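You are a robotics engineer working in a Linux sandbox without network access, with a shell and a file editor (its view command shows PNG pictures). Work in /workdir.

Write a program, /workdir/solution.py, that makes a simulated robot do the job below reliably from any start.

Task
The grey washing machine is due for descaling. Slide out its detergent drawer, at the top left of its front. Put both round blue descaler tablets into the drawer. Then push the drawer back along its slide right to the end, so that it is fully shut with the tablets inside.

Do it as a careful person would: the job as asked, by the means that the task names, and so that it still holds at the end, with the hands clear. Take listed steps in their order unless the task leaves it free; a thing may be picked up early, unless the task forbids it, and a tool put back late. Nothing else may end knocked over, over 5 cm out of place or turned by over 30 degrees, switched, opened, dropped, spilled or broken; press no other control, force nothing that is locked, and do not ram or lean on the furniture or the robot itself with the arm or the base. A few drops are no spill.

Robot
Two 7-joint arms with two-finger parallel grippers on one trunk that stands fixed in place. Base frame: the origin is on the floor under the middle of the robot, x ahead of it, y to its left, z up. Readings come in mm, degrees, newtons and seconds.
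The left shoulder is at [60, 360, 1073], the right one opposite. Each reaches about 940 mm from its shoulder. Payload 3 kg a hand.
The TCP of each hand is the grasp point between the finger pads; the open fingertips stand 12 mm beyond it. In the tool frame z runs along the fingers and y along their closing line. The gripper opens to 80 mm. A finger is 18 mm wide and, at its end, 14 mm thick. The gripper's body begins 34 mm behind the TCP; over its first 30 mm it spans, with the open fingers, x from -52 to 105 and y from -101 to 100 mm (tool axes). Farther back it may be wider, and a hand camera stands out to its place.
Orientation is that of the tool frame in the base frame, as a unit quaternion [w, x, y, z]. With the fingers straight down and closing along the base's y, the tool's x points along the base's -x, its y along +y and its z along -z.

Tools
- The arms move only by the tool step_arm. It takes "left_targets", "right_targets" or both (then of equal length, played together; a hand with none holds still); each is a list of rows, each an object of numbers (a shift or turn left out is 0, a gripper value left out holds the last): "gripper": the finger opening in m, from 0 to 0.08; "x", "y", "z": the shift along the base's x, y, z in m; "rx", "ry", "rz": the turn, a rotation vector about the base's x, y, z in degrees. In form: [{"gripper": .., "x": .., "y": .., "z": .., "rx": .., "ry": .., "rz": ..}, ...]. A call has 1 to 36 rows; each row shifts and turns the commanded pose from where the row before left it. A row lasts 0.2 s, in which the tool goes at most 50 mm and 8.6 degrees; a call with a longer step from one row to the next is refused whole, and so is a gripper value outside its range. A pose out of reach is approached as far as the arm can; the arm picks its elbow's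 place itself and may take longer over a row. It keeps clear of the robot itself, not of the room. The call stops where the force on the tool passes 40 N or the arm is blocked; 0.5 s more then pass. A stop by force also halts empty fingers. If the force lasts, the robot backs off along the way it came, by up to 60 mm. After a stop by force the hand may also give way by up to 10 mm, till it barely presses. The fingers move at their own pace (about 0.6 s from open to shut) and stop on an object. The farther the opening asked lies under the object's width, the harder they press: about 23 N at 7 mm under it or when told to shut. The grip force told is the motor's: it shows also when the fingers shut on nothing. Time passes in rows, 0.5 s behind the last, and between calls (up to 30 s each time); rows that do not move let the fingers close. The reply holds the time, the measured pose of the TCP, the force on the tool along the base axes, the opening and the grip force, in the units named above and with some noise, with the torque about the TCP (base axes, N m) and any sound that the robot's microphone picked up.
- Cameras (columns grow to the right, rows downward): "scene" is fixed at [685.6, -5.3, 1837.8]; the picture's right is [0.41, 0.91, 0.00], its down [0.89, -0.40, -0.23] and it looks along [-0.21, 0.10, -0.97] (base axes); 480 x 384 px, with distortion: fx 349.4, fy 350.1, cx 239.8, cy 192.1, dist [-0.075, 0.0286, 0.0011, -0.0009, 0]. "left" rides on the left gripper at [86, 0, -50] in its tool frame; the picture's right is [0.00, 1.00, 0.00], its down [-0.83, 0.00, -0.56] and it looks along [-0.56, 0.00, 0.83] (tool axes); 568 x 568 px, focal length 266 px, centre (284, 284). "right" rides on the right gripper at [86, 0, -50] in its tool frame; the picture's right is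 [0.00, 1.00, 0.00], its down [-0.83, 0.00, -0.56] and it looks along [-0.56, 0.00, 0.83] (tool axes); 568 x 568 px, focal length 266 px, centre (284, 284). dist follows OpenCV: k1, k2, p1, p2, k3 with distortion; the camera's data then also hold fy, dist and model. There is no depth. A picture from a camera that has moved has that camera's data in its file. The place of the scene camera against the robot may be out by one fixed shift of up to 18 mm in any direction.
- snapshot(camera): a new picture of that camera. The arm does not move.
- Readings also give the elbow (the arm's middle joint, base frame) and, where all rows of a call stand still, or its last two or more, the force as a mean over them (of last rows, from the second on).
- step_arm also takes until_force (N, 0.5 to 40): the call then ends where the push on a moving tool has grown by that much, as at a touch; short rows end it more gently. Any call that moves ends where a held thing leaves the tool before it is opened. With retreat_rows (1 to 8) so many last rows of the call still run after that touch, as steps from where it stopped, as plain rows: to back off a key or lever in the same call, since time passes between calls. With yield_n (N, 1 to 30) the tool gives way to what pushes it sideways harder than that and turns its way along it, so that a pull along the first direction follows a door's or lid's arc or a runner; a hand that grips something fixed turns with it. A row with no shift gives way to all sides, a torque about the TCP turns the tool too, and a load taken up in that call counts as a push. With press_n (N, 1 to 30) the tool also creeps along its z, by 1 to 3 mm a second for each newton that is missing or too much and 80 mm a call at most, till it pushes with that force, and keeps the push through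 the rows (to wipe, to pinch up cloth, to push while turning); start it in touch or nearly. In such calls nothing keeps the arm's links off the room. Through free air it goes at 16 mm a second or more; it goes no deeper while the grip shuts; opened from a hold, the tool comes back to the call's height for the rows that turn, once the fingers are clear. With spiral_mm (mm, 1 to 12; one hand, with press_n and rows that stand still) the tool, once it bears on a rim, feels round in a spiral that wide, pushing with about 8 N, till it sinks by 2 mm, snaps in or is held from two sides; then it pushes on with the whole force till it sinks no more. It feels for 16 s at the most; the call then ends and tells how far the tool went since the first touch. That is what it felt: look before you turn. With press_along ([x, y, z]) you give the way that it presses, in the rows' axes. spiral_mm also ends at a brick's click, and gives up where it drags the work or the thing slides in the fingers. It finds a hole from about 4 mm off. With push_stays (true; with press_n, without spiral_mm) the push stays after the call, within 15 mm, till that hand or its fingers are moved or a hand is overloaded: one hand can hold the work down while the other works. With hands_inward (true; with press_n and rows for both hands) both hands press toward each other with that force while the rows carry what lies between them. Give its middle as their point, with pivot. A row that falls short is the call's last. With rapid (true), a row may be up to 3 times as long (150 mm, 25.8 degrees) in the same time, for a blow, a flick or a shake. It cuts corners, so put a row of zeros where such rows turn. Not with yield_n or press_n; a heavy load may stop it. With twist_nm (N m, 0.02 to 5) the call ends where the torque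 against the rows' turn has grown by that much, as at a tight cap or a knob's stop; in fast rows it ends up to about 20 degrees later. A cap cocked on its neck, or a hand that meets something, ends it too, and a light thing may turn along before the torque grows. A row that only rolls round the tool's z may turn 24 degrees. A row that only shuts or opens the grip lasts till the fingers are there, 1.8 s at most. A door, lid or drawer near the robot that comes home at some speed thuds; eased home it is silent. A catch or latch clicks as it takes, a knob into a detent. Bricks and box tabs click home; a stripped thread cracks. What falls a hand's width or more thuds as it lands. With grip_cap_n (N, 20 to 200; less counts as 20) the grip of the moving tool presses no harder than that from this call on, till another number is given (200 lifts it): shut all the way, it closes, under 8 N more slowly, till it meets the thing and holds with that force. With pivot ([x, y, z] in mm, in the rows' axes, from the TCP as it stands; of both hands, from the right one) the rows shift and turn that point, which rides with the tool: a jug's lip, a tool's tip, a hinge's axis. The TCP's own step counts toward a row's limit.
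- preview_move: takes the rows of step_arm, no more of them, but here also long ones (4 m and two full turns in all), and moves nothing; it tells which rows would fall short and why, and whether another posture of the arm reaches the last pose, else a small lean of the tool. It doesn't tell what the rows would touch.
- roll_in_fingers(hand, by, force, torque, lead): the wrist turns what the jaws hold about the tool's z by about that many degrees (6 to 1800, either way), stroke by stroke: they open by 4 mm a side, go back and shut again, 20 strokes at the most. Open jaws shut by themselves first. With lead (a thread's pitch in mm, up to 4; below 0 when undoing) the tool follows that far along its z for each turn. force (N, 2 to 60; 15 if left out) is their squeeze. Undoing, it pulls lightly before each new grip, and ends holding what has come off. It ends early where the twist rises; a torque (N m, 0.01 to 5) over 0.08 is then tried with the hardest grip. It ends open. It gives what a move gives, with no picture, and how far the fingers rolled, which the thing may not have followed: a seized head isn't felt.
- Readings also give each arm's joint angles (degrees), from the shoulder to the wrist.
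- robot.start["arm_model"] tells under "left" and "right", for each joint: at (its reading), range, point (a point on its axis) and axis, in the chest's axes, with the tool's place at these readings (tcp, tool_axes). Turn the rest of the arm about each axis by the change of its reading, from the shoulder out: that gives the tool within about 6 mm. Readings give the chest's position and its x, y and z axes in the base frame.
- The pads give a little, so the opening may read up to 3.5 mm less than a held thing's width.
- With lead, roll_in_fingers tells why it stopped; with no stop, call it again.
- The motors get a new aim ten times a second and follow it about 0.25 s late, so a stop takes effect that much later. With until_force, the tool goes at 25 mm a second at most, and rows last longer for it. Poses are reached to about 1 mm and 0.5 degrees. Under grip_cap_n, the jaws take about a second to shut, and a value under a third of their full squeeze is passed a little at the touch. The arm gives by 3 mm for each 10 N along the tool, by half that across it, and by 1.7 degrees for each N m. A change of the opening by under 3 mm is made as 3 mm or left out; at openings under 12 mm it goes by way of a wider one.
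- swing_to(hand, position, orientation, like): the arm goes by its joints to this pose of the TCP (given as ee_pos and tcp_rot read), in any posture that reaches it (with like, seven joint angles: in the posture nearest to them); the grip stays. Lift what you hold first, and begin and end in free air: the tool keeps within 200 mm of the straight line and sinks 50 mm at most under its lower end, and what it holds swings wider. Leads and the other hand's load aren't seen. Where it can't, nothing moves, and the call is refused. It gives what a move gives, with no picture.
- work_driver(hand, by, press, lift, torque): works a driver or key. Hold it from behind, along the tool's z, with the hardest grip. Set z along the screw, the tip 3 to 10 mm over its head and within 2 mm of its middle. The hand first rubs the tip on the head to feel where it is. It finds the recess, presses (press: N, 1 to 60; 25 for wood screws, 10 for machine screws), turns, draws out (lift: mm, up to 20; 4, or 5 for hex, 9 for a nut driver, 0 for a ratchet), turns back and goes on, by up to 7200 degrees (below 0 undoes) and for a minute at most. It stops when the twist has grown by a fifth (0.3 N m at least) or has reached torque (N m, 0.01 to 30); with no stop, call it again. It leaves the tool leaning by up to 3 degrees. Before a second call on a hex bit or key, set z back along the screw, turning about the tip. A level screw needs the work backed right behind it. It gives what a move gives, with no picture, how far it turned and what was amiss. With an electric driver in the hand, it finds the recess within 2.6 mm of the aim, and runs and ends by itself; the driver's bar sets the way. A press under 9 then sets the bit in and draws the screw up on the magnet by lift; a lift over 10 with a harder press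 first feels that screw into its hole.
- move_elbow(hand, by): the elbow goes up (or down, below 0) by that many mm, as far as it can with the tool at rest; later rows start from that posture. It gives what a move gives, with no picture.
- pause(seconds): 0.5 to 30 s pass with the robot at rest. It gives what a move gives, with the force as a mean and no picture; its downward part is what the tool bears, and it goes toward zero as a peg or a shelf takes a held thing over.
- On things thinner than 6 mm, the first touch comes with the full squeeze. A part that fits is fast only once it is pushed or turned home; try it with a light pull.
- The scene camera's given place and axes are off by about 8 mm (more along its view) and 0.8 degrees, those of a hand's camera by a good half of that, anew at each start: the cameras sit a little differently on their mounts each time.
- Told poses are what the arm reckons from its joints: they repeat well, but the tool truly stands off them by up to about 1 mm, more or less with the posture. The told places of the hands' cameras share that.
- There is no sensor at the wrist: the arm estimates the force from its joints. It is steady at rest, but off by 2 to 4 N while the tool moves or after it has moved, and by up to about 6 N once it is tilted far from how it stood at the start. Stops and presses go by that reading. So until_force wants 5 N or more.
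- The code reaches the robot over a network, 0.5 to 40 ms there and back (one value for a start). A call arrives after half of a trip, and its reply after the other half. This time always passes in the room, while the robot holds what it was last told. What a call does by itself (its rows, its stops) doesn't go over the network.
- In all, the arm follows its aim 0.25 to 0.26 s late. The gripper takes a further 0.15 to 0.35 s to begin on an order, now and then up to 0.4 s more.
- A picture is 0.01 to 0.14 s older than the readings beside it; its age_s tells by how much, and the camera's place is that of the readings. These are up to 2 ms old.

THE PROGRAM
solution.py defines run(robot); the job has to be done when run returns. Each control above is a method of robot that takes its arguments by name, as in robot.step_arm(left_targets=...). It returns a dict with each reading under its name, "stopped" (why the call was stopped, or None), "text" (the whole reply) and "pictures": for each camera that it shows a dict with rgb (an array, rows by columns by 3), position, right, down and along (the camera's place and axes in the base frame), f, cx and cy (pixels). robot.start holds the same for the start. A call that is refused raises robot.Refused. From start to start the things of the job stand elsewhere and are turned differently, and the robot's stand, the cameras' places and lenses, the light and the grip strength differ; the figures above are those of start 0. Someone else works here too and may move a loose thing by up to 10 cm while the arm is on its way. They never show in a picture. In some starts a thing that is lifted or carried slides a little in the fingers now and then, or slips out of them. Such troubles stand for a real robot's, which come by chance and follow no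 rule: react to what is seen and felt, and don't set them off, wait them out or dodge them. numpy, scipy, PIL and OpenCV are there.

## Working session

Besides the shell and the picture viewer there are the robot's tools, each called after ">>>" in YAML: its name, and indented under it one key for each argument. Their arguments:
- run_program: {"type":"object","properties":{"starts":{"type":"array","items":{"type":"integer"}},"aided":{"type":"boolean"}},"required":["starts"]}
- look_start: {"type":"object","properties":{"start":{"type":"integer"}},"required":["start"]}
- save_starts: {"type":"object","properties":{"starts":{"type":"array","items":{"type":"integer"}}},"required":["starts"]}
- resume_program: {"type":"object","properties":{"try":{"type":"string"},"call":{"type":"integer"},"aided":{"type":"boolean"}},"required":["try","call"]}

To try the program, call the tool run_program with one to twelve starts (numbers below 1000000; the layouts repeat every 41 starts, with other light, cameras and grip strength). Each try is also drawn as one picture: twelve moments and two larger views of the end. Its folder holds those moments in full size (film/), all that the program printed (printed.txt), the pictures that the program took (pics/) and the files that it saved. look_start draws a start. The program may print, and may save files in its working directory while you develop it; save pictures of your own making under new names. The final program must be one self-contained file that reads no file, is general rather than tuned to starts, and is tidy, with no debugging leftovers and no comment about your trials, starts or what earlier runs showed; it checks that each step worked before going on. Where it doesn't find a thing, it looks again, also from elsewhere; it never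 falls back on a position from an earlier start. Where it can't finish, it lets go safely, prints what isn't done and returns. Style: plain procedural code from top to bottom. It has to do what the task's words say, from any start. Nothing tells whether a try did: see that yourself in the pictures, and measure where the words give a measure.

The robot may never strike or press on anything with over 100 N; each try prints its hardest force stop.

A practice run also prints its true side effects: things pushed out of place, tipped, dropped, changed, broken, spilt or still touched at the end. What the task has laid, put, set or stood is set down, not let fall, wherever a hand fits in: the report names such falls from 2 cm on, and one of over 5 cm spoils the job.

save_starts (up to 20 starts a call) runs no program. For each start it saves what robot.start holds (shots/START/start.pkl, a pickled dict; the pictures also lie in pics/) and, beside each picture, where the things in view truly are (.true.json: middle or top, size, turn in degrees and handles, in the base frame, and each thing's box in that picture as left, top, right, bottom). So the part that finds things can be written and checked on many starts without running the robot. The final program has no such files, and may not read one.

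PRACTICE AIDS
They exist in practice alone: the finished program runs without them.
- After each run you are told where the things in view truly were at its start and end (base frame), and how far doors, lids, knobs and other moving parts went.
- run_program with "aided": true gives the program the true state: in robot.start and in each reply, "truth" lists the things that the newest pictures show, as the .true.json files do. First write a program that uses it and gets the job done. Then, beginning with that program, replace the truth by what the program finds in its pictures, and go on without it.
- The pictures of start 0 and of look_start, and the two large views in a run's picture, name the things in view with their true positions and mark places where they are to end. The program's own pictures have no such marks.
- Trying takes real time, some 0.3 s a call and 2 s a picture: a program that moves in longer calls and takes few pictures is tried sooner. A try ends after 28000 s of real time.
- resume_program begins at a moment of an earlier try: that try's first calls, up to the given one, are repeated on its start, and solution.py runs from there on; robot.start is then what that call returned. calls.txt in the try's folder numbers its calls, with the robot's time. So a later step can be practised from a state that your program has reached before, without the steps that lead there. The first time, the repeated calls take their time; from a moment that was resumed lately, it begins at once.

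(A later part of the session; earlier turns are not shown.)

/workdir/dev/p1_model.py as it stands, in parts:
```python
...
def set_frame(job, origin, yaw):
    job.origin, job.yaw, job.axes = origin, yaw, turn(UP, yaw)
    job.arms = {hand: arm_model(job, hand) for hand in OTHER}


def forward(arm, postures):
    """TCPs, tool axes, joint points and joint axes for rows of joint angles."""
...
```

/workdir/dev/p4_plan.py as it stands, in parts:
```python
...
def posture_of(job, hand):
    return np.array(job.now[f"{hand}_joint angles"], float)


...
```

>>> run_program:
  starts: [73,41,49]

```text
start 73: the program ran to its end; ended at 215 s after 109 calls; force stops 0; side effects: none; picture: runs/014_start73/film.png
truly, at the start (base frame, mm): detergent drawer middle [554.0, 430.0, 763.0], slid to 0.0 (shut 0.0, open 164.0); descaler tablet middle [647.0, 16.0, 966.0], turned 140.0 degrees; descaler tablet middle [645.0, -93.0, 966.0], turned -102.0 degrees; microwave time dial middle [681.0, 142.0, 1108.0], turned to 0.0 degrees (shut 0.0, open 300.0); microwave start button middle [690.0, 124.0, 1048.0], slid to -0.0 (shut 0.0, open 3.0); microwave stop button middle [690.0, 160.0, 1048.0], slid to -0.0 (shut 0.0, open 3.0); bag clip jaw middle [728.0, 204.0, 1232.0], turned to -0.0 degrees (shut 0.0, open 120.0); bag clip middle [728.0, 205.0, 1225.0], turned -88.0 degrees; microwave door middle [701.0, 362.0, 1098.0], turned to 0.0 degrees (shut 0.0, open 88.0); microwave door release button middle [686.0, 142.0, 1005.0], slid to -0.0 (shut 0.0, open 10.0); tub lid middle [770.0, 482.0, 1226.0], turned -87.0 degrees; air freshener pot middle [785.0, -80.0, 990.0], turned -90.0 degrees; plastic chopping board middle [795.0, 570.0, 1108.0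], turned -90.0 degrees; white storage tub middle [835.0, 268.0, 1289.0], turned -92.0 degrees
truly, at the end (base frame, mm): detergent drawer middle [554.0, 430.0, 763.0], slid to 0.0 (shut 0.0, open 164.0); descaler tablet middle [535.0, 415.0, 738.0], turned -147.0 degrees; descaler tablet middle [565.0, 446.0, 738.0], turned -67.0 degrees; bag clip jaw middle [728.0, 204.0, 1232.0], turned to -0.0 degrees (shut 0.0, open 120.0); bag clip middle [728.0, 205.0, 1225.0], turned -88.0 degrees; microwave door middle [701.0, 362.0, 1098.0], turned to 0.0 degrees (shut 0.0, open 88.0); tub lid middle [770.0, 482.0, 1226.0], turned -87.0 degrees
truly, parts that move: detergent drawer slides from 0 (shut) to 164 (open) mm: 0 at the start, 0 to 156.1 on the way, 0 at the end; microwave time dial turns from 0 (shut) to 300 (open) degrees: 0 at the start, 0 to 0 on the way, 0 at the end; microwave start button slides from 0 (shut) to 3 (open) mm: -0 at the start, -0 to -0 on the way, -0 at the end; microwave stop button slides from 0 (shut) to 3 (open) mm: -0 at the start, -0 to -0 on the way, -0 at the end; bag clip jaw turns from 0 (shut) to 120 (open) degrees: -0 at the start, -0 to -0 on the way, -0 at the end; microwave door turns from 0 (shut) to 88 (open) degrees: 0 at the start, 0 to 0 on the way, 0 at the end; microwave door release button slides from 0 (shut) to 10 (open) mm: -0 at the start, -0 to -0 on the way, -0 at the end; washing machine programme dial turns from 0 (shut) to 250 (open) degrees: 0 at the start, 0 to 0 on the way, 0 at the end
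 0.7 -2.1  1. ] g0.0/21 arm130 j38  
  [route 0.1s] right 1 legs, goal 0 [ 46.  51.  33.  87. -66.  35. -53.]
86 swing r  [-31.9 -88.9 937.4] F[-0.3 -1.2  0.8] g0.0/20 arm121 j48 dq1  
87 swing r  [-167.1  -61.2  863.4] F[ 2.2 -2.4  1.7] g0.0/20 arm32 j48 dq2  
  [take_up 10.8s] from actual posture: 22 planned 22
88 step_ r entry [-167.1  -60.4  864.8] F[ 0.2 -1.8  0. ] g0.0/20 arm34 j48  
89 step_ r before [-153.8  -45.3  823.8] F[-2.2 -1.2  0.7] g0.0/21 arm45 j41  
90 step_ r slid [-28.7 -44.8 823.3] F[ 0.1 -1.5  1.9] g0.0/20 arm65 j32  
91 step_ r  [-45.6 -44.1 823.1] F[-0.9 -0.9  1.3] g0.0/21 arm81 j33  
92 step_ r  [-58.8 -59.7 863.4] F[ 0.4 -0.8  0.5] g0.0/21 arm122 j41  
  [drawer_in 0.0s] seen None believed 49.1
  [slide_plans 0.4s] left 8 cost 66 y56 t-15 l-24 > y56 t-15 l-24 [-23.4  37.7 860.8]
  [slide_plans 0.5s] right 8 cost 48 y-91 t16 l41 > y-91 t16 l41 [-29.  -34.3 852. ]
  [route 0.1s] right 1 legs, goal 0 [  62.   57.    9.   73.  -76.   33. -152.]
94 swing r  [-64.8 -54.3 848.2] F[ 1.8 -1.4  0.8] g0.0/21 arm106 j41 dq1  
95 swing r  [-71.6 -45.9 845. ] F[ 1.4 -0.4  0.8] g0.0/20 arm71 j42 dq1  
96 swing r  [-77.7 -34.1 851.8] F[0.3 0.7 0. ] g0.0/21 arm45 j42 dq0  
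  [take_up 7.5s] from actual posture: 45 planned 45
97 step_ r entry [-77.7 -34.1 851.9] F[-0.3  0.2 -0.3] g0.0/20 arm45 j42  
98 step_ r before [-51.3 -18.6 820.2] F[ 0.5 -1.   0.5] g0.0/20 arm76 j31  
99 step_ r slid [  3.2 -18.3 821.5] F[-1.9  0.2  2.1] g0.0/20 arm55 j20  
100 step_ r slid [ 14.  -17.6 821.5] F[-5.  -3.8  1.8] g0.0/20 arm48 j16 stopped in row 22 (right hand): the force on the tool changed by as much as was asked; the commanded pose now lies on the row's line, as far along as the tool got heard: thud
101 step_ r  [  2.  -18.1 821.8] F[-1.3 -0.7  0.7] g0.0/21 arm79 j20  
102 step_ r  [-26.5 -34.  852.3] F[-0.7 -0.6  0.2] g0.0/21 arm95 j36  
  [drawer_in 0.0s] seen -1.0 believed 0.0
Both tablets are in the drawer and it is shut.
  [route 0.3s] right 3 legs, goal 0 [-11. -31.  -2. 151.  -6.  83.  -6.]
104 swing r  [  72.1 -106.3 1062.2] F[-0.6 -2.7  2.4] g0.0/20 arm118 j46 dq1  
105 swing r  [ 118.5 -231.7 1247. ] F[-1.1 -1.   1.2] g0.0/21 arm78 j57 dq4  
106 swing r  [ 185.3 -447.9 1197.9] F[2.1 0.  0.3] g0.0/21 arm134 j70 dq2  
107 swing r  [ 164.  -663.4 1143.9] F[-0.6 -1.5  1.5] g0.0/21 arm187 j54 dq7  
108 swing r  [  36.  -823.1 1089.9] F[ 3.1 -0.7  1.6] g0.0/21 arm210 j38 dq0  
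109 swing r  [-126.7 -874.3 1041.4] F[ 0.6 -2.2 -1.3] g0.0/20 arm135 j23 dq0

start 41: the program ran to its end; ended at 256 s after 134 calls; force stops 0; side effects: none; picture: runs/014_start41/film.png
truly, at the start (base frame, mm): detergent drawer middle [604.0, 380.0, 763.0], slid to 0.0 (shut 0.0, open 164.0); descaler tablet middle [766.0, -32.0, 966.0], turned 114.0 degrees; descaler tablet middle [731.0, -131.0, 966.0], turned 135.0 degrees; microwave time dial middle [731.0, 92.0, 1108.0], turned to 0.0 degrees (shut 0.0, open 300.0); microwave start button middle [740.0, 74.0, 1048.0], slid to -0.0 (shut 0.0, open 3.0); bag clip jaw middle [778.0, 154.0, 1232.0], turned to -0.0 degrees (shut 0.0, open 120.0); bag clip middle [778.0, 155.0, 1225.0], turned -88.0 degrees; microwave stop button middle [740.0, 110.0, 1048.0], slid to -0.0 (shut 0.0, open 3.0); microwave door release button middle [736.0, 92.0, 1005.0], slid to -0.0 (shut 0.0, open 10.0); air freshener pot middle [835.0, -130.0, 990.0], turned -90.0 degrees; microwave door middle [751.0, 312.0, 1098.0], turned to 0.0 degrees (shut 0.0, open 88.0); pothos plant middle [940.0, -112.0, 1116.0], turned -90.0 degrees; washing machine programme dial middle [530.0, 202.0, 792.0], turned to 0.0 degrees (shut 0.0, open 250.0); laundry soap bottle middle [815.0, -242.0, 916.0], turned -81.0 degrees; dish rag middle [712.0, -223.0, 843.0], its own corners [[680.0, -190.0, 837.0], [637.0, -299.0, 838.0], [784.0, -293.0, 837.0], [788.0, -168.0, 838.0]], 75% lying open; white storage tub middle [885.0, 218.0, 1289.0], turned -92.0 degrees
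truly, at the end (base frame, mm): detergent drawer middle [447.0, 380.0, 763.0], slid to 157.0 (shut 0.0, open 164.0); descaler tablet middle [453.0, 394.0, 745.0], turned 120.0 degrees; inside of the detergent drawer top [505.0, 380.0, 731.0], turned -90.0 degrees; descaler tablet middle [429.0, 389.0, 738.0], turned -178.0 degrees; microwave door middle [751.0, 312.0, 1098.0], turned to 0.0 degrees (shut 0.0, open 88.0); bag clip middle [778.0, 155.0, 1225.0], turned -88.0 degrees; bag clip jaw middle [778.0, 154.0, 1232.0], turned to -0.0 degrees (shut 0.0, open 120.0); microwave time dial middle [731.0, 92.0, 1108.0], turned to 0.0 degrees (shut 0.0, open 300.0); microwave stop button middle [740.0, 110.0, 1048.0], slid to -0.0 (shut 0.0, open 3.0); microwave door release button middle [736.0, 92.0, 1005.0], slid to -0.0 (shut 0.0, open 10.0); pink strainer tub middle [886.0, 255.0, 1302.0], turned -92.0 degrees; white storage tub middle [885.0, 218.0, 1289.0], turned -92.0 degrees; washing machine programme dial middle [530.0, 202.0, 792.0], turned to 0.0 degrees (shut 0.0, open 250.0); washing machine power button middle [545.0, 270.0, 742.0], slid to -0.0 (shut 0.0, open 3.0)
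truly, parts that move: detergent drawer slides from 0 (shut) to 164 (open) mm: 0 at the start, 0 to 157 on the way, 157 at the end; microwave time dial turns from 0 (shut) to 300 (open) degrees: 0 at the start, 0 to 0 on the way, 0 at the end; microwave start button slides from 0 (shut) to 3 (open) mm: -0 at the start, -0 to -0 on the way, -0 at the end; bag clip jaw turns from 0 (shut) to 120 (open) degrees: -0 at the start, -0 to -0 on the way, -0 at the end; microwave stop button slides from 0 (shut) to 3 (open) mm: -0 at the start, -0 to -0 on the way, -0 at the end; microwave door release button slides from 0 (shut) to 10 (open) mm: -0 at the start, -0 to -0 on the way, -0 at the end; microwave door turns from 0 (shut) to 88 (open) degrees: 0 at the start, 0 to 0 on the way, 0 at the end; washing machine programme dial turns from 0 (shut) to 250 (open) degrees: 0 at the start, 0 to 0 on the way, 0 at the end
 67. -20.]
REFUSED swing_to it found no way there; nothing moved
  [slide_plans 0.4s] left none
  [slide_plans 0.6s] right 8 cost 65 y161 t12 l-27 > y161 t12 l-27 [-14.1 -34.8 856.2]
  [route 0.1s] left 1 legs, goal 0 [ -3. -54.   1. 128.  12.  67. -20.]
REFUSED swing_to it found no way there; nothing moved
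  [route 0.1s] left 1 legs, goal 0 [ -3. -54.   1. 128.  12.  67. -20.]
REFUSED swing_to it found no way there; nothing moved
  [route 0.1s] left 1 legs, goal 0 [ -3. -54.   1. 128.  12.  67. -20.]
REFUSED swing_to it found no way there; nothing moved
  [slide_plans 0.4s] left none
  [slide_plans 0.6s] right 8 cost 56 y144 t14 l-21 > y144 t14 l-21 [-18.8 -46.1 863.4]
  [route 0.1s] left 1 legs, goal 0 [ -3. -54.   1. 128.  12.  67. -20.]
REFUSED swing_to it found no way there; nothing moved
  [route 0.1s] left 1 legs, goal 0 [ -3. -54.   1. 128.  12.  67. -20.]
REFUSED swing_to it found no way there; nothing moved
  [route 0.1s] left 1 legs, goal 0 [ -3. -54.   1. 128.  12.  67. -20.]
REFUSED swing_to it found no way there; nothing moved
  [slide_plans 0.4s] left none
  [slide_plans 0.5s] right 8 cost 52 y175 t22 l-22 > y175 t22 l-22 [-15.9 -28.8 858.2]
  [route 0.1s] left 1 legs, goal 0 [ -3. -54.   1. 128.  12.  67. -20.]
REFUSED swing_to it found no way there; nothing moved
  [route 0.1s] left 1 legs, goal 0 [ -3. -54.   1. 128.  12.  67. -20.]
REFUSED swing_to it found no way there; nothing moved
  [route 0.1s] left 1 legs, goal 0 [ -3. -54.   1. 128.  12.  67. -20.]
REFUSED swing_to it found no way there; nothing moved
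  [slide_plans 0.4s] left none
  [slide_plans 0.6s] right 8 cost 55 y167 t24 l-16 > y167 t24 l-16 [-18.9 -24.5 864.6]
  [route 0.1s] left 1 legs, goal 0 [ -3. -54.   1. 128.  12.  67. -20.]
REFUSED swing_to it found no way there; nothing moved
  [route 0.1s] left 1 legs, goal 0 [ -3. -54.   1. 128.  12.  67. -20.]
REFUSED swing_to it found no way there; nothing moved
  [route 0.1s] left 1 legs, goal 0 [ -3. -54.   1. 128.  12.  67. -20.]
REFUSED swing_to it found no way there; nothing moved
Stopped: the drawer could not be pushed home. Not done: shut the drawer.
  [route 0.1s] left 1 legs, goal 0 [ -3. -54.   1. 128.  12.  67. -20.]
REFUSED swing_to it found no way there; nothing moved
  [route 0.1s] left 1 legs, goal 0 [ -3. -54.   1. 128.  12.  67. -20.]
REFUSED swing_to it found no way there; nothing moved
  [route 0.1s] left 1 legs, goal 0 [ -3. -54.   1. 128.  12.  67. -20.]
REFUSED swing_to it found no way there; nothing moved

start 49: the program ran to its end; ended at 232 s after 116 calls; force stops 0; side effects: none; picture: runs/014_start49/film.png
truly, at the start (base frame, mm): detergent drawer middle [908.0, 125.0, 763.0], slid to 0.0 (shut 0.0, open 164.0); descaler tablet middle [774.0, -243.0, 966.0], turned 18.0 degrees; descaler tablet middle [737.0, -294.0, 966.0], turned 46.0 degrees; microwave time dial middle [794.0, -169.0, 1108.0], turned to 0.0 degrees (shut 0.0, open 300.0); microwave start button middle [787.0, -188.0, 1048.0], slid to -0.0 (shut 0.0, open 3.0); bag clip jaw middle [871.0, -158.0, 1232.0], turned to -0.0 degrees (shut 0.0, open 120.0); bag clip middle [872.0, -158.0, 1225.0], turned -133.0 degrees; microwave stop button middle [813.0, -162.0, 1048.0], slid to -0.0 (shut 0.0, open 3.0); air freshener pot middle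 [711.0, -400.0, 990.0], turned -135.0 degrees; microwave door release button middle [797.0, -172.0, 1005.0], slid to -0.0 (shut 0.0, open 10.0); pothos plant middle [798.0, -461.0, 1116.0], turned -135.0 degrees; laundry soap bottle middle [617.0, -465.0, 916.0], turned -125.0 degrees; white storage tub middle [992.0, -188.0, 1289.0], turned -137.0 degrees; dish rag middle [558.0, -379.0, 843.0], its own corners [[559.0, -333.0, 837.0], [451.0, -379.0, 838.0], [560.0, -479.0, 837.0], [650.0, -393.0, 838.0]], 75% lying open
truly, at the end (base frame, mm): detergent drawer middle [908.0, 125.0, 763.0], slid to 0.0 (shut 0.0, open 164.0); dish rag middle [558.0, -379.0, 843.0], its own corners [[559.0, -333.0, 837.0], [451.0, -379.0, 838.0], [560.0, -479.0, 837.0], [650.0, -393.0, 838.0]], 75% lying open; washroom door middle [596.0, 686.0, 998.0], turned to 0.0 degrees (shut 0.0, open 88.0); laundry soap bottle middle [617.0, -465.0, 916.0], turned -125.0 degrees
truly, parts that move: detergent drawer slides from 0 (shut) to 164 (open) mm: 0 at the start, 0 to 157.9 on the way, 0 at the end; microwave time dial turns from 0 (shut) to 300 (open) degrees: 0 at the start, 0 to 0 on the way, 0 at the end; microwave start button slides from 0 (shut) to 3 (open) mm: -0 at the start, -0 to -0 on the way, -0 at the end; bag clip jaw turns from 0 (shut) to 120 (open) degrees: -0 at the start, -0 to -0 on the way, -0 at the end; microwave stop button slides from 0 (shut) to 3 (open) mm: -0 at the start, -0 to -0 on the way, -0 at the end; microwave door release button slides from 0 (shut) to 10 (open) mm: -0 at the start, -0 to -0 on the way, -0 at the end; washing machine programme dial turns from 0 (shut) to 250 (open) degrees: 0 at the start, 0 to 0 on the way, 0 at the end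; washing machine start button slides from 0 (shut) to 3 (open) mm: -0 at the start, -0 to -0 on the way, -0 at the end
91 step_ l  [ 192.4 -405.8  976.4] F[-0.9 -0.8  1. ] g29.6/32 arm82 j36  
92 step_ l lifted [ 184.3 -409.2 1000.6] F[-0.1  0.3  0.9] g29.6/33 arm108 j40  
93 step_ l clear [ 186.2 -460.1 1018.7] F[ 0.1 -0.   0.7] g29.6/33 arm116 j37  
94 step_ l turned [ 186.1 -460.6 1018.5] F[0.6 0.1 1.2] g29.6/33 arm117 j37  
95 step_ l out [  86.7 -450.  1018.1] F[0.3 0.4 1. ] g29.6/33 arm124 j55  
96 step_ l down [  82.8 -366.2  914.8] F[-1.5 -1.2  2.2] g29.6/33 arm96 j59  
97 step_ l over [ 62.9 -52.7 914.6] F[-0.9 -0.5  1.3] g29.6/33 arm106 j35  
98 step_ l above [-64.6 -15.7 914.7] F[ 0.4 -0.7  0.2] g29.6/33 arm104 j38  
99 step_ l low [-64.8 -15.9 761.3] F[-1.6 -0.6  1.3] g29.6/33 arm33 j37  
100 step_ l  [-64.7 -15.9 761.4] F[-1.4 -0.6  1.1] g39.6/0 arm34 j37  
101 step_ l above [-64.6 -16.4 914.1] F[-1.6 -0.4 -0.3] g39.6/0 arm106 j39  
  [note_tablets 0.1s] frame [840.1 191.1] -44.45 tray[-69.1 -21.3]0.89 tray[-71.5  16.5]0.73
  [slide_plans 0.9s] left 8 cost 40 y163 t37 l-22 > y163 t37 l-22 [-31.3 -13.5 850.8]
  [slide_plans 0.4s] right none
103 step_ l  [-64.3 -16.4 914.6] F[-1.5  0.1  0.4] g0.0/26 arm105 j38  
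  [route 0.1s] left 1 legs, goal 4 [  1.  31.   1. 109.  34.  33. -26.]
104 swing l  [-102.6   -4.7  889. ] F[-0.4 -0.8  0.7] g0.0/26 arm70 j59 dq0  
105 swing l  [-173.     7.4  868.5] F[0.1 0.1 1.1] g0.0/26 arm75 j65 dq1  
  [take_up 9.4s] from actual posture: 44 planned 44
106 step_ l entry [-174.8    7.   868.5] F[ 0.2 -0.2  1.6] g0.0/26 arm75 j65  
107 step_ l before [-159.5    3.5  827.6] F[-0.6  0.7  1.5] g0.0/25 arm78 j62  
108 step_ l slid [  1.6   3.3 827. ] F[-2.3  0.4  0.8] g0.0/25 arm71 j38  
109 step_ l slid [ 20.2   3.4 827.1] F[-9.  -3.7  3.7] g0.0/26 arm60 j31 stopped in row 23 (left hand): the force on the tool changed by as much as was asked; the commanded pose now lies on the row's line, as far along as the tool got heard: thud
110 step_ l  [  6.9   3.5 827.1] F[-0.4 -1.   1.3] g0.0/25 arm69 j36  
111 step_ l  [ -9.5   8.1 868.3] F[-1.4 -0.9  0.4] g0.0/25 arm64 j42  
  [drawer_in 0.0s] seen -2.0 believed 0.0
Both tablets are in the drawer and it is shut.
  [route 0.1s] left 2 legs, goal 0 [ -5. -59. -15. 149. -16.  92.  15.]
113 swing l  [-134.3   16.9  996.4] F[-0.7 -1.   1.1] g0.0/25 arm69 j61 dq1  
114 swing l  [-300.2  -11.2 1089.9] F[-0.8 -0.1 -0.1] g0.0/26 arm104 j64 dq3  
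115 swing l  [-476.1  -80.9 1179.3] F[-0.8 -0.6  0.9] g0.0/26 arm184 j44 dq0  
116 swing l  [-612.4 -181.8 1168.2] F[-1.3  0.   0.7] g0.0/26 arm117 j25 dq0
```

```bash
cd /workdir && grep -H -E "heard" runs/*/printed.txt | cut -c1-120,230-400 | head -20; grep -n -E "slid " runs/01[0-3]*/printed.txt | cut -c1-150; grep -n -B14 -m1 REFUSED runs/014_start41/printed.txt
```

```text
runs/010_start1/printed.txt:39 step_ r above [  0.1 -11.8 931. ] F[ 0.2  2.8 -0.7] g0.0/21 arm116 j40 stopped in row 5 (
runs/014_start49/printed.txt:109 step_ l slid [ 20.2   3.4 827.1] F[-9.  -3.7  3.7] g0.0/26 arm60 j31 stopped in row 23 line, as far along as the tool got heard: thud
runs/014_start73/printed.txt:100 step_ r slid [ 14.  -17.6 821.5] F[-5.  -3.8  1.8] g0.0/20 arm48 j16 stopped in row 22  line, as far along as the tool got heard: thud
runs/010_start1/printed.txt:121:86 step_ r slid [  2.7  -0.7 822.7] F[-1.2  0.9 -0.9] g0.0/21 arm63 j41  
runs/010_start1/printed.txt:122:87 step_ r slid [ 14.   -0.7 822.5] F[-7.1 -2.6  2.4] g0.0/21 arm69 j40 stopped in row 32 (right hand): the force on t
runs/013_start11/printed.txt:188:129 step_ l slid [  2.6   8.1 820.7] F[-4.9  3.7  0.2] g0.0/20 arm42 j24  
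runs/013_start11/printed.txt:189:130 step_ l slid [ 17.4   8.2 821. ] F[-15.6  -3.5   2.3] g0.0/19 arm47 j16 stopped in row 25 (left hand): the force 
runs/013_start26/printed.txt:108:81 step_ r slid [  1.4   0.6 820.1] F[-2.  -1.3  2.4] g0.0/24 arm52 j40  
runs/013_start26/printed.txt:109:82 step_ r slid [ 19.1   0.7 820.4] F[-25.9 -10.4   1.9] g0.0/24 arm61 j40  
runs/013_start26/printed.txt:121:90 step_ r slid [  4.8   0.6 825.9] F[-1.1 -0.9  0.7] g0.0/24 arm78 j42  
runs/013_start26/printed.txt:122:91 step_ r slid [ 16.1   0.1 825.6] F[-4.4 -3.8  1.1] g0.0/23 arm69 j42 stopped in row 32 (right hand): the force on 
runs/013_start32/printed.txt:59:Stopped: the drawer could not be slid out. Not done: slide out the drawer, put both tablets in, shut the drawer.
153-108 swing l  [  21.8  -43.3 1236.1] F[-1.8  0.1 -0.3] g80.1/0 arm68 j44 dq0  
154-109 swing l  [  67.9  -59.1 1008.7] F[ 1.  -2.3  1.3] g80.1/0 arm68 j43 dq0  
155-  [take_up 14.3s] from actual posture: 0 planned 0
156-  [note_tablets 0.1s] frame [513.7 380.6] -0.32 tray[-73.9  24.3]0.58
157-  [look_plans 0.1s] left 8 cost 13 y-39 t8 l0 > y-39 t8 l0 [  4.3 -30.5 918.6]
158-  [look_plans 0.1s] right 8 cost 23 y92 t-12 l0 > y92 t-12 l0 [-31.9 -46.2 930.9]
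159-  [route 0.1s] left 1 legs, goal 0 [ -4.   2.   7. 140.  -7.  45. -31.]
160-111 swing l  [  4.6 -30.7 918.9] F[ 2.5 -0.3 -1.1] g80.1/0 arm66 j34 dq4  
161-  [take_up 3.8s] from actual posture: 0 planned 0
162-  [note_tablets 0.1s] frame [513.8 380.6] -0.33 tray[-60.6  13.1]0.90 tray[-86.6   7.5]0.83
163-  [slide_plans 0.5s] left none
164-  [slide_plans 0.6s] right 8 cost 55 y87 t-9 l-27 > y87 t-9 l-27 [-19.8 -35.8 866.3]
165-  [route 0.1s] left 1 legs, goal 0 [ -3. -54.   1. 128.  12.  67. -20.]
166-113 swing l  [  15.3  -26.5 1180.4] F[-1.7 -0.2  0.7] g80.1/0 arm65 j40 dq1  
167:REFUSED swing_to it found no way there; nothing moved
```

View /workdir/runs/014_start41/film.png

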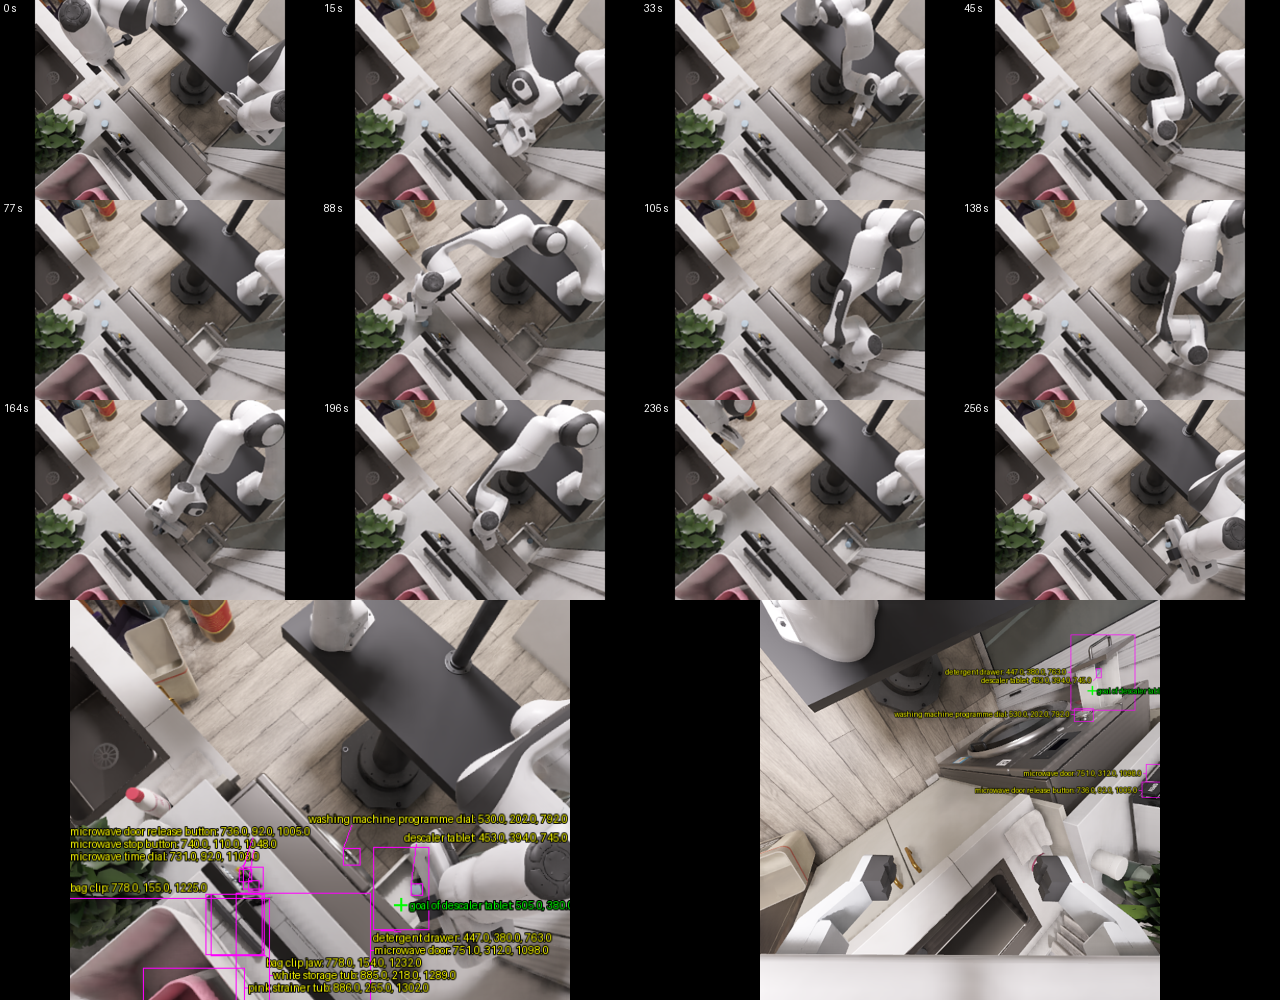

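```bash
cd /workdir && sed -n 1,166p runs/014_start41/printed.txt | cut -c1-170; grep -n "REFUSED" -r runs/*/printed.txt | grep -v start41 | head
```

```text
  [note_tablets 0.1s] frame [510.5 379. ] 0.00 shelf[ 218.2 -509.8]0.83
  [note_tablets 0.1s] frame [510.5 379. ] 0.00 shelf[ 252.5 -412. ]0.95 shelf[ 217.1 -510.1]0.94
  [route 0.2s] left 1 legs, goal 0 [ -3. -54.   1. 128.  12.  67. -20.]
  [route 0.1s] right 1 legs, goal 0 [ -1. -33. -29. 137.  13.  92.   1.]
  [handle_plans 1.0s] left none
  [handle_plans 0.8s] right none
  [handle_plans 0.5s] left 3 cost 113 y-90 t13 l68 > y-90 t13 l68 [-145.6  -41.6  792.6]
  [handle_plans 0.7s] right 8 cost 67 y-90 t8 l74 > y-90 t8 l74 [-148.8  -40.9  788.8]
  [route 0.1s] left 1 legs, goal 0 [ -3. -54.   1. 128.  12.  67. -20.]
1 swing l  [-114.2  -38.8 1411.9] F[0.7 1.4 0.5] g80.1/0 arm65 j44 dq1  
2 step_ r  [  83.  -477.  1236.2] F[0.2 0.1 0.7] g40.0/0 arm177 j56  
  [route 0.5s] right 2 legs, goal 3 [  65.   60.   -0.   79. -119.   47. -119.]
3 swing r  [ 117.5 -404.1 1192.3] F[0.1 0.3 0.8] g40.0/0 arm124 j53 dq3  
4 swing r  [ 123.1 -294.1 1160.5] F[ 0.  -0.2  0.4] g40.0/0 arm120 j50 dq1  
5 swing r  [  80.2 -158.  1125. ] F[0.1 0.8 2.7] g40.0/0 arm93 j48 dq1  
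6 swing r  [ -25.1  -20.6 1072. ] F[-0.2 -1.5  3.4] g40.0/0 arm84 j45 dq1  
7 swing r  [-41.3 -52.5 791.6] F[ 0.1 -1.9  2.8] g40.0/0 arm85 j38 dq1  
  [take_up 24.3s] from actual posture: 37 planned 37
  [note_tablets 0.1s] frame [512.5 379.8] -0.32 shelf[ 252.5 -412. ]0.95 shelf[ 217.1 -510.1]0.94
9 step_ r entry [-41.1 -52.3 790.2] F[-0.7 -3.1  3.5] g40.0/0 arm87 j38  
10 step_ r grip [ -2.  -35.3 778.5] F[-1.9 -2.9  3.7] g40.0/0 arm72 j30  
11 step_ r  [ -2.4 -35.4 778.3] F[-2.4 -4.4  3.1] g9.9/40 arm72 j30  
12 step_ r drawn [-110.7  -36.   778.2] F[  0.6 -10.    2.9] g9.9/40 arm35 j38  
13 step_ r  [-110.7  -36.   778.3] F[-0.4 -2.8  2.8] g39.8/0 arm35 j38  
14 step_ r  [-151.4  -51.4  792.6] F[ 0.  -2.6  2. ] g39.8/0 arm26 j44  
  [drawer_in 0.0s] seen None believed 108.3
  [slide_plans 0.6s] left 8 cost 51 y-3 t0 l-2 > y-3 t0 l-2 [-82.2   5.6 865.7]
  [slide_plans 0.6s] right 8 cost 47 y7 t1 l8 > y7 t1 l8 [-80.4 -59.1 875.1]
16 step_ r  [-151.3  -51.3  792.5] F[ 0.2 -2.5  2. ] g0.0/31 arm26 j44  
  [route 1.9s] right NONE
  [route 1.8s] right NONE
  [route 0.5s] right 2 legs, goal 0 [56. 58.  2. 58.  4. 58. 48.]
17 swing r  [-120.   -36.6  980.9] F[-0.5 -3.2  2.3] g0.0/31 arm44 j40 dq1  
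18 swing r  [-60.8 -50.  965.6] F[ 0.4 -1.6  1.6] g0.0/30 arm35 j57 dq2  
19 swing r  [-26.5 -70.1 928.9] F[-0.7  0.2  2.4] g0.0/31 arm101 j47 dq2  
20 swing r  [-20.8 -77.  889.4] F[ 0.6 -1.   0.9] g0.0/31 arm127 j38 dq1  
21 swing r  [-31.1 -58.5 875.2] F[ 0.6 -1.4  0. ] g0.0/30 arm111 j28 dq1  
  [take_up 28.2s] from actual posture: 27 planned 27
22 step_ r entry [-30.3 -59.7 875. ] F[ 1.1 -1.2 -0.4] g0.0/31 arm110 j29  
23 step_ r before [-31.6 -52.6 830.8] F[-0.3 -1.3  0.8] g0.0/31 arm71 j24  
24 step_ r slid [-97.9 -53.3 830.6] F[ 2.2 -0.7  0.4] g0.0/31 arm81 j41  
25 step_ r  [-81.3 -53.2 830.5] F[ 0.2 -2.2  0.4] g0.0/31 arm83 j38  
26 step_ r  [-80.3 -59.1 874.7] F[ 0.3 -1.2  0.4] g0.0/30 arm128 j40  
  [drawer_in 0.0s] seen 159.0 believed 158.3
  [carry_plans 7.5s] left 8 cost 126 y-38 t-28 l0 > y13 t9 l-3 [-76.   12.6 767. ]
  [carry_plans 10.4s] right 8 cost 176 y-1 t1 l0 > y5 t-5 l8 [-69.6 -12.  776. ]
  [route 0.1s] right 2 legs, goal 0 [ -1. -33. -29. 137.  13.  92.   1.]
28 swing r  [  64.8 -267.   977.9] F[-0.   0.4 -0.1] g0.0/31 arm89 j57 dq1  
29 swing r  [  96.6 -503.2 1058.6] F[ 0.1  0.  -0.3] g0.0/31 arm143 j71 dq1  
30 swing r  [  13.1 -741.7 1125.7] F[ 0.2 -0.6  1.4] g0.0/31 arm201 j54 dq0  
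31 swing r  [-144.8 -853.1 1143.1] F[ 0.  -2.6  2.3] g0.0/31 arm182 j37 dq0  
32 step_ l  [-116.   -39.6 1412.3] F[ 0.8  2.2 -0.2] g50.0/0 arm65 j44  
  [route 0.1s] left 2 legs, goal 0 [-89. -56. 108.  85.  67.  52. -29.]
33 swing l  [ -54.5 -143.9 1406.2] F[-0.7 -0.3 -1.2] g50.0/0 arm69 j51 dq1  
34 swing l  [  32.9 -230.2 1331.8] F[-0.3 -0.1 -1.9] g50.0/0 arm73 j58 dq3  
35 swing l  [  88.5 -414.3 1241.2] F[ 0.9  0.7 -0.5] g50.0/0 arm72 j52 dq3  
36 swing l  [ 131.9 -535.4 1050.7] F[-1.1 -0.6 -0.5] g50.0/0 arm115 j44 dq1  
  [take_up 54.7s] from actual posture: 28 planned 28
37 step_ l entry [ 131.8 -535.8 1051. ] F[-1.5 -0.4 -0.6] g50.0/0 arm116 j44  
38 step_ l hover [ 210.4 -505.  1001.5] F[-0.5  0.1  0.7] g50.0/0 arm97 j37  
  [note_tablets 0.0s] frame [512.3 379.4] -0.17 shelf[ 214.1 -505.3]0.84 shelf[ 252.5 -412. ]0.95
40 step_ l touch [ 212.3 -505.2  976.4] F[-1.8  1.3 -0.3] g50.0/0 arm87 j35  
41 step_ l  [ 212.5 -505.   976.4] F[-1.6  1.7 -0.3] g29.8/40 arm87 j35  
42 step_ l lifted [ 208.9 -500.1 1002.3] F[-0.2  2.2 -1.8] g29.8/40 arm95 j38  
43 step_ l clear [ 185.3 -519.1 1003.4] F[0.6 1.4 0.6] g29.8/40 arm115 j38  
44 step_ l turned [ 186.  -519.3 1004.2] F[0.3 1.8 0.8] g29.8/40 arm115 j38  
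45 step_ l out [  84.7 -450.4 1002.9] F[ 0.  -0.7 -1. ] g29.8/40 arm87 j51  
46 step_ l down [  82.9 -415.4  902. ] F[ 0.4  1.3 -1.2] g29.8/40 arm73 j36  
47 step_ l over [ 58.4  -8.  901.2] F[ 0.5  1.6 -0.7] g29.8/40 arm89 j33  
48 step_ l above [-76.2  13.1 901.5] F[ 2.  -2.3  0.1] g29.6/40 arm66 j25  
49 step_ l low [-75.8  12.5 765.2] F[-0.4 -0.7 -0.6] g29.6/40 arm33 j29  
50 step_ l  [-75.9  12.6 765.2] F[-0.4 -0.6 -0.3] g39.6/0 arm33 j29  
51 step_ l above [-75.6  12.5 901.7] F[ 0.  -1.  -1.1] g39.6/0 arm65 j25  
  [note_tablets 0.1s] frame [512.4 379.5] -0.18 shelf[ 252.5 -412. ]0.95
  [carry_plans 5.8s] left 8 cost 183 y-158 t40 l0 > y10 t9 l-2 [-67.4  13.5 766. ]
  [carry_plans 4.2s] right 8 cost 243 y106 t3 l0 > y3 t-2 l12 [-78.8   3.3 776. ]
  [carry_plans 6.1s] left 8 cost 104 y-159 t46 l0 > y-171 t46 l0 [  90.7 -153.7  878.1]
  [carry_plans 3.5s] right 6 cost 133 y-156 t43 l0 > y-162 t43 l0 [  93.4 -210.9  878.2]
53 step_ l  [-75.5  12.6 901.4] F[ 0.2 -0.9 -1. ] g49.6/0 arm66 j25  
  [route 0.4s] left 2 legs, goal 6 [-103.  -54.  119.   84.   12.   39. -123.]
54 swing l  [  25.  -104.7  951. ] F[-0.1 -2.9 -0.9] g49.6/0 arm106 j46 dq2  
55 swing l  [  82.6 -280.7 1016.1] F[ 0.1 -0.3 -1.3] g49.6/0 arm109 j51 dq1  
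56 swing l  [  64.7 -491.  1101.2] F[-1.8  0.5 -1.8] g49.6/0 arm85 j49 dq1  
57 swing l  [ 233.6 -403.9 1026.3] F[ 0.8 -0.4 -1.6] g49.6/0 arm87 j44 dq1  
  [take_up 42.7s] from actual posture: 42 planned 42
58 step_ l entry [ 232.4 -406.4 1030.1] F[ 0.4  1.2 -1.1] g49.6/0 arm90 j45  
59 step_ l hover [ 241.3 -416.1  999.9] F[-0.   0.7 -0.8] g49.6/0 arm90 j41  
  [note_tablets 0.0s] frame [512.8 379.8] -0.22 shelf[ 254.8 -412.5]0.91
61 step_ l touch [ 252.2 -414.1  976.4] F[-1.4  0.6 -0.4] g49.6/0 arm67 j38  
62 step_ l  [ 252.3 -414.1  976.4] F[-1.3  0.6 -0.5] g30.3/41 arm67 j38  
63 step_ l lifted [ 243.4 -417.3 1000.3] F[-0.7 -0.8 -1.8] g30.3/40 arm91 j41  
64 step_ l clear [ 186.2 -440.4 1008.2] F[-0.3  0.3  0.4] g30.3/41 arm109 j45  
65 step_ l turned [ 185.4 -439.8 1019.6] F[-0.4 -0.  -1.3] g30.3/40 arm122 j43  
66 step_ l out [  70.9 -440.9 1019.2] F[ 1.  -0.3 -1.9] g30.3/40 arm68 j56  
67 step_ l down [  66.9 -379.   895. ] F[ 0.5  2.  -1.5] g30.3/40 arm84 j38  
68 step_ l over [  59.6 -229.6  895.2] F[ 0.1 -0.7 -1.1] g30.3/41 arm99 j21  
69 step_ l above [  89.5 -226.4  895.2] F[ 0.5  0.4 -1.6] g30.3/40 arm88 j22  
70 step_ l low [  88.7 -225.5  881.7] F[ 1.8  0.1 -0.4] g30.3/40 arm75 j20 stopped in row 5 (left hand): the force on the tool changed by as much as was asked; the comman
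71 step_ l  [  88.7 -225.5  881.6] F[ 1.6  0.  -0.6] g40.1/0 arm75 j20  
72 step_ l above [  88.4 -226.9  895.1] F[ 0.2 -0.6 -1.3] g40.1/0 arm88 j22  
  [note_tablets 0.0s] frame [513.9 380.2] -0.33 machine[  90.  -226.5]0.89
  [carry_plans 8.7s] left 8 cost 107 y-19 t-9 l0 > y2 t7 l0 [-65.5  13.5 764. ]
  [carry_plans 8.9s] right 8 cost 167 y7 t-6 l0 > y-7 t1 l13 [-72.2  -5.9 775. ]
74 step_ l  [  87.9 -226.6  894.9] F[-0.3 -0.  -0.6] g50.2/0 arm89 j21  
  [route 0.1s] left 2 legs, goal 0 [-80. -37. 104. 134.  58.  42. -36.]
75 swing l  [  87.2 -164.5  959.5] F[ 0.2 -0.7 -0.2] g50.2/0 arm139 j10 dq4  
76 swing l  [  89.6 -136.5  947.2] F[ 0.2  1.9 -0.8] g50.2/0 arm124 j30 dq0  
77 swing l  [  67.7 -152.   923.5] F[ 0.3 -1.4 -1.2] g50.2/0 arm115 j35 dq1  
78 swing l  [  34.5 -218.5  906.9] F[ 2.   1.7 -0.9] g50.2/0 arm115 j40 dq1  
  [take_up 36.2s] from actual posture: 24 planned 24
79 step_ l entry [  33.5 -218.   908.1] F[ 2.6  1.3 -0.6] g50.2/0 arm116 j40  
80 step_ l hover [  88.3 -224.8  903.9] F[-0.4  0.9 -0.2] g50.2/0 arm69 j51  
  [note_tablets 0.1s] frame [513.9 380.2] -0.33 machine[  92. -225.]0.95
82 step_ l touch [  91.2 -225.   878.2] F[-2.9  0.2  3.5] g50.2/0 arm52 j49  
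83 step_ l  [  91.4 -225.   878.2] F[-0.4 -0.1  1.9] g30.4/40 arm52 j49  
84 step_ l lifted [  89.6 -224.2  902.6] F[ 1.   1.3 -0.3] g30.4/40 arm68 j51  
85 step_ l clear [  62.7 -217.8  909.4] F[ 0.7 -0.8  0.9] g30.4/40 arm93 j46  
86 step_ l turned [  63.2 -217.3  919.7] F[-0.4 -1.2 -0.9] g30.4/40 arm88 j50  
87 step_ l out [  71.9 -217.6  919. ] F[-0.1 -0.9 -1.7] g30.4/40 arm57 j54  
88 step_ l down [  71.1 -204.2  942.7] F[ 0.3 -1.3 -0.8] g30.4/39 arm62 j56  
89 step_ l over [ 57.7  13.5 942.3] F[ 1.5 -2.2 -1.3] g30.4/40 arm86 j49  
90 step_ l above [-65.6  12.6 943.7] F[ 0.2 -1.6 -2.3] g30.4/40 arm85 j26  
91 step_ l low [-65.6  12.9 785.6] F[-0.6 -1.2 -0.1] g30.4/40 arm53 j27  
92 step_ l  [-65.6  12.9 762.8] F[-1.2 -0.7  0.6] g30.4/40 arm37 j29  
93 step_ l  [-65.6  12.9 762.8] F[-1.  -0.8  0.8] g40.5/0 arm37 j29  
94 step_ l above [-65.9  13.6 943.5] F[ 1.4 -2.2 -0.3] g40.5/0 arm85 j26  
  [note_tablets 0.1s] frame [513.9 380.2] -0.33 tray[-69.   10.5]0.68
  [look_plans 0.1s] left 8 cost 18 y171 t37 l0 > y171 t37 l0 [ 115.6 -424.7 1072.8]
  [look_plans 0.1s] right 8 cost 16 y35 t-15 l0 > y35 t-15 l0 [ 168.3 -469.4 1083.2]
  [route 0.1s] left 2 legs, goal 0 [ -3. -54.   1. 128.  12.  67. -20.]
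96 swing l  [ -72.3  -28.7 1097.4] F[ 0.6 -0.6 -0.2] g40.5/0 arm73 j31 dq2  
97 swing l  [ -72.2  -61.6 1263.3] F[ 0.5  0.3 -0.8] g40.5/0 arm93 j39 dq1  
98 swing l  [-117.4  -40.7 1411.8] F[-0.4  1.8  0.5] g40.5/0 arm66 j44 dq1  
99 step_ r  [-145.6 -853.6 1142.8] F[ 0.7 -2.4  1.4] g79.7/0 arm183 j37  
  [route 0.1s] right 1 legs, goal 0 [ 39.  15. -18. 102.  10.  50. -18.]
100 swing r  [  56.7 -744.4 1130.2] F[ 0.3 -1.7  1.2] g79.7/0 arm203 j55 dq2  
101 swing r  [ 168.6 -468.8 1082.7] F[-1.3 -1.4  1.5] g79.7/0 arm130 j72 dq0  
  [take_up 12.6s] from actual posture: 0 planned 0
  [note_tablets 0.0s] frame [513.6 380.7] -0.30 tray[-69.   10.5]0.68
  [look_plans 0.1s] left 8 cost 16 y-43 t-17 l0 > y-43 t-17 l0 [  77.2 -318.5 1010.6]
  [look_plans 0.1s] right 8 cost 12 y51 t-18 l0 > y51 t-18 l0 [  88.6 -354.2 1018.7]
  [route 0.1s] right 1 legs, goal 0 [ 37.  15.  -2. 112.   9.  36. -22.]
103 swing r  [  89.  -354.7 1018.9] F[-0.2 -1.5  1.6] g79.7/0 arm115 j62 dq1  
  [take_up 3.7s] from actual posture: 0 planned 0
  [note_tablets 0.0s] frame [513.6 380.7] -0.30 tray[-73.9  24.3]0.58
  [look_plans 0.1s] left 8 cost 14 y-8 t-2 l0 > y-8 t-2 l0 [ 117.4  -82.5 1021.2]
  [look_plans 0.1s] right 8 cost 14 y48 t-22 l0 > y48 t-22 l0 [  69.1 -114.6 1012.3]
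  [route 0.1s] right 1 legs, goal 0 [ -1. -33. -29. 137.  13.  92.   1.]
105 swing r  [  53.6 -689.1 1100. ] F[-0.3 -2.   0.3] g79.7/0 arm210 j50 dq1  
106 swing r  [-146.2 -854.5 1142.4] F[ 0.9 -3.9  1.5] g79.7/0 arm182 j37 dq0  
107 step_ l  [-117.1  -41.3 1412.5] F[-0.8  1.3  0.8] g80.1/0 arm65 j44  
  [route 0.1s] left 1 legs, goal 1 [  0.  -2.   4. 131.   3.  47. -32.]
108 swing l  [  21.8  -43.3 1236.1] F[-1.8  0.1 -0.3] g80.1/0 arm68 j44 dq0  
109 swing l  [  67.9  -59.1 1008.7] F[ 1.  -2.3  1.3] g80.1/0 arm68 j43 dq0  
  [take_up 14.3s] from actual posture: 0 planned 0
  [note_tablets 0.1s] frame [513.7 380.6] -0.32 tray[-73.9  24.3]0.58
  [look_plans 0.1s] left 8 cost 13 y-39 t8 l0 > y-39 t8 l0 [  4.3 -30.5 918.6]
  [look_plans 0.1s] right 8 cost 23 y92 t-12 l0 > y92 t-12 l0 [-31.9 -46.2 930.9]
  [route 0.1s] left 1 legs, goal 0 [ -4.   2.   7. 140.  -7.  45. -31.]
111 swing l  [  4.6 -30.7 918.9] F[ 2.5 -0.3 -1.1] g80.1/0 arm66 j34 dq4  
  [take_up 3.8s] from actual posture: 0 planned 0
  [note_tablets 0.1s] frame [513.8 380.6] -0.33 tray[-60.6  13.1]0.90 tray[-86.6   7.5]0.83
  [slide_plans 0.5s] left none
  [slide_plans 0.6s] right 8 cost 55 y87 t-9 l-27 > y87 t-9 l-27 [-19.8 -35.8 866.3]
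  [route 0.1s] left 1 legs, goal 0 [ -3. -54.   1. 128.  12.  67. -20.]
113 swing l  [  15.3  -26.5 1180.4] F[-1.7 -0.2  0.7] g80.1/0 arm65 j40 dq1  
```

```bash
cd /workdir && sed -n '108,118p' runs/014_start41/calls.txt | cut -c1-330; sed -n '96,99p' runs/014_start41/calls.txt | cut -c1-330; python - <<'E'
import pickle,numpy as np
L=pickle.load(open('/workdir/runs/014_start41/log.pkl','rb'))
for i in (96,97,112): print(i+1,L[i]['args'],L[i]['left_joint angles'],L[i]['left_ee_pos'],L[i]['left_elbow'],L[i]['right_joint angles']); 
print(L[112]['text'])
E
```

```text
108 241.2 s swing_to
109 242.7 s swing_to
110 242.7 s snapshot
111 245.1 s swing_to
112 245.1 s snapshot
113 248.8 s swing_to
96 223.5 s swing_to
97 224.9 s swing_to
98 226.3 s swing_to
99 227.6 s step_arm
97 {'hand': 'left', 'position': [441.40911584904495, 319.20001520454093, 1263.09451056394], 'orientation': [0.18134926402722956, 0.11204343031882347, 0.9764305984815773, 0.03379349801488288], 'like': [-25.98781577457074, -48.669120063119735, 22.241512035148396, 135.5139362122339, 19.05044252415796, 69.79112176280691, -24.111578827696686]} [-27.0, -49.0, 23.0, 135.3, 19.5, 70.1, -24.5] [441.3, 319.0, 1263.3] [-93.1, 246.1, 1338.1] [-0.6, -32.8, -29.4, 137.0, 13.4, 92.3, 1.5]
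98 {'hand': 'left', 'position': [396.283123292518, 340.016931055304, 1412.0554086684183], 'orientation': [0.35202090169681416, 0.13370186861015868, 0.9259272453192016, -0.029391010093371295], 'like': [-3.3546795841074326, -54.493761568872635, 0.9341636484658822, 128.04686815503317, 11.936831964969844, 66.52501808548153, -19.732162031662888]} [-2.6, -54.6, 0.6, 128.2, 11.5, 66.3, -19.1] [396.2, 340.2, 1411.8] [-150.1, 350.0, 1323.1] [-0.6, -32.8, -29.4, 137.0, 13.4, 92.3, 1.5]
113 {'hand': 'left', 'position': [528.0939796792858, 354.6012339649488, 1180.678119559093], 'orientation': [0.14211798727175354, 0.21107232260097036, 0.9668715289552913, 0.020258302527975988], 'like': [-1.7773397920537162, -26.246880784436318, 1.8170818242329412, 134.02343407751658, 2.4184159824849214, 55.76250904274077, -25.716081015831442]} [-0.5, -26.0, 0.8, 133.8, 1.6, 55.9, -24.9] [528.9, 354.0, 1180.4] [-5.0, 358.1, 1392.8] [-0.6, -32.8, -29.4, 136.9, 13.2, 92.2, 1.5]
time_s: 248.8
left_ee_pos: [528.9, 354.0, 1180.4]
left_tcp_rot: [0.14, 0.211, 0.967, 0.022]
left_contact_force: [-1.7, -0.2, 0.7]
left_torque: [0.04, 0.05, -0.02]
left_finger_gap: 80.1
left_grip_force: 0.1
left_joint angles: [-0.5, -26.0, 0.8, 133.8, 1.6, 55.9, -24.9]
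left_elbow: [-5.0, 358.1, 1392.8]
right_ee_pos: [363.5, -473.4, 1142.6]
right_tcp_rot: [-0.117, 0.219, 0.929, 0.275]
right_contact_force: [0.3, -3.5, 1.3]
right_torque: [0.49, -0.12, -0.09]
right_finger_gap: 79.7
right_grip_force: 0.0
right_joint angles: [-0.6, -32.8, -29.4, 136.9, 13.2, 92.2, 1.5]
right_elbow: [-51.0, -399.0, 1378.1]
chest position: [-0.2, 0.2, 1073.1]
chest axes: [[1.0, 0.0, 0.0001], [0.0, 1.0, 0.0], [-0.0001, 0.0, 1.0]]
```

```bash
cd /workdir && cat dev/p1_model.py dev/p2_vision.py dev/p3_machine.py dev/p4_plan.py dev/p5_job.py > solution.py && cat >> solution.py <<'E'

import pickle
def run(robot):
    st = pickle.load(open('/workdir/shots/0/start.pkl','rb')) if 'arm_model' not in robot.start else robot.start
    print('arm_model' in robot.start)
    job = SimpleNamespace(robot=SimpleNamespace(start=st), now=dict(robot.start), pulled=0.0, tablets=[])
    set_frame(job, np.zeros(3), 0.0); job.robot = robot
    q0 = posture_of(job,'left'); q1 = np.array([-3.3546795841074326, -54.493761568872635, 0.9341636484658822, 128.04686815503317, 11.936831964969844, 66.52501808548153, -19.732162031662888])
    for part in (1, 0.9, 0.75, 0.5, 0.25, 1, 1):
        q = q0 + part*(q1-q0)
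        (tcp,), (tool,), _, _ = forward(job.arms['left'], q)
        x,y,z,w = Rotation.from_matrix(tool).as_quat().tolist()
        try:
            r = robot.swing_to(hand='left', position=tcp.tolist(), orientation=[w,x,y,z], like=q.tolist())
            print(part, 'ok', r['left_joint angles'], r['left_ee_pos'], r['time_s'], r['stopped'])
        except robot.Refused as e: print(part, 'refused', e, tcp)
E
```

```text
(no output)
```

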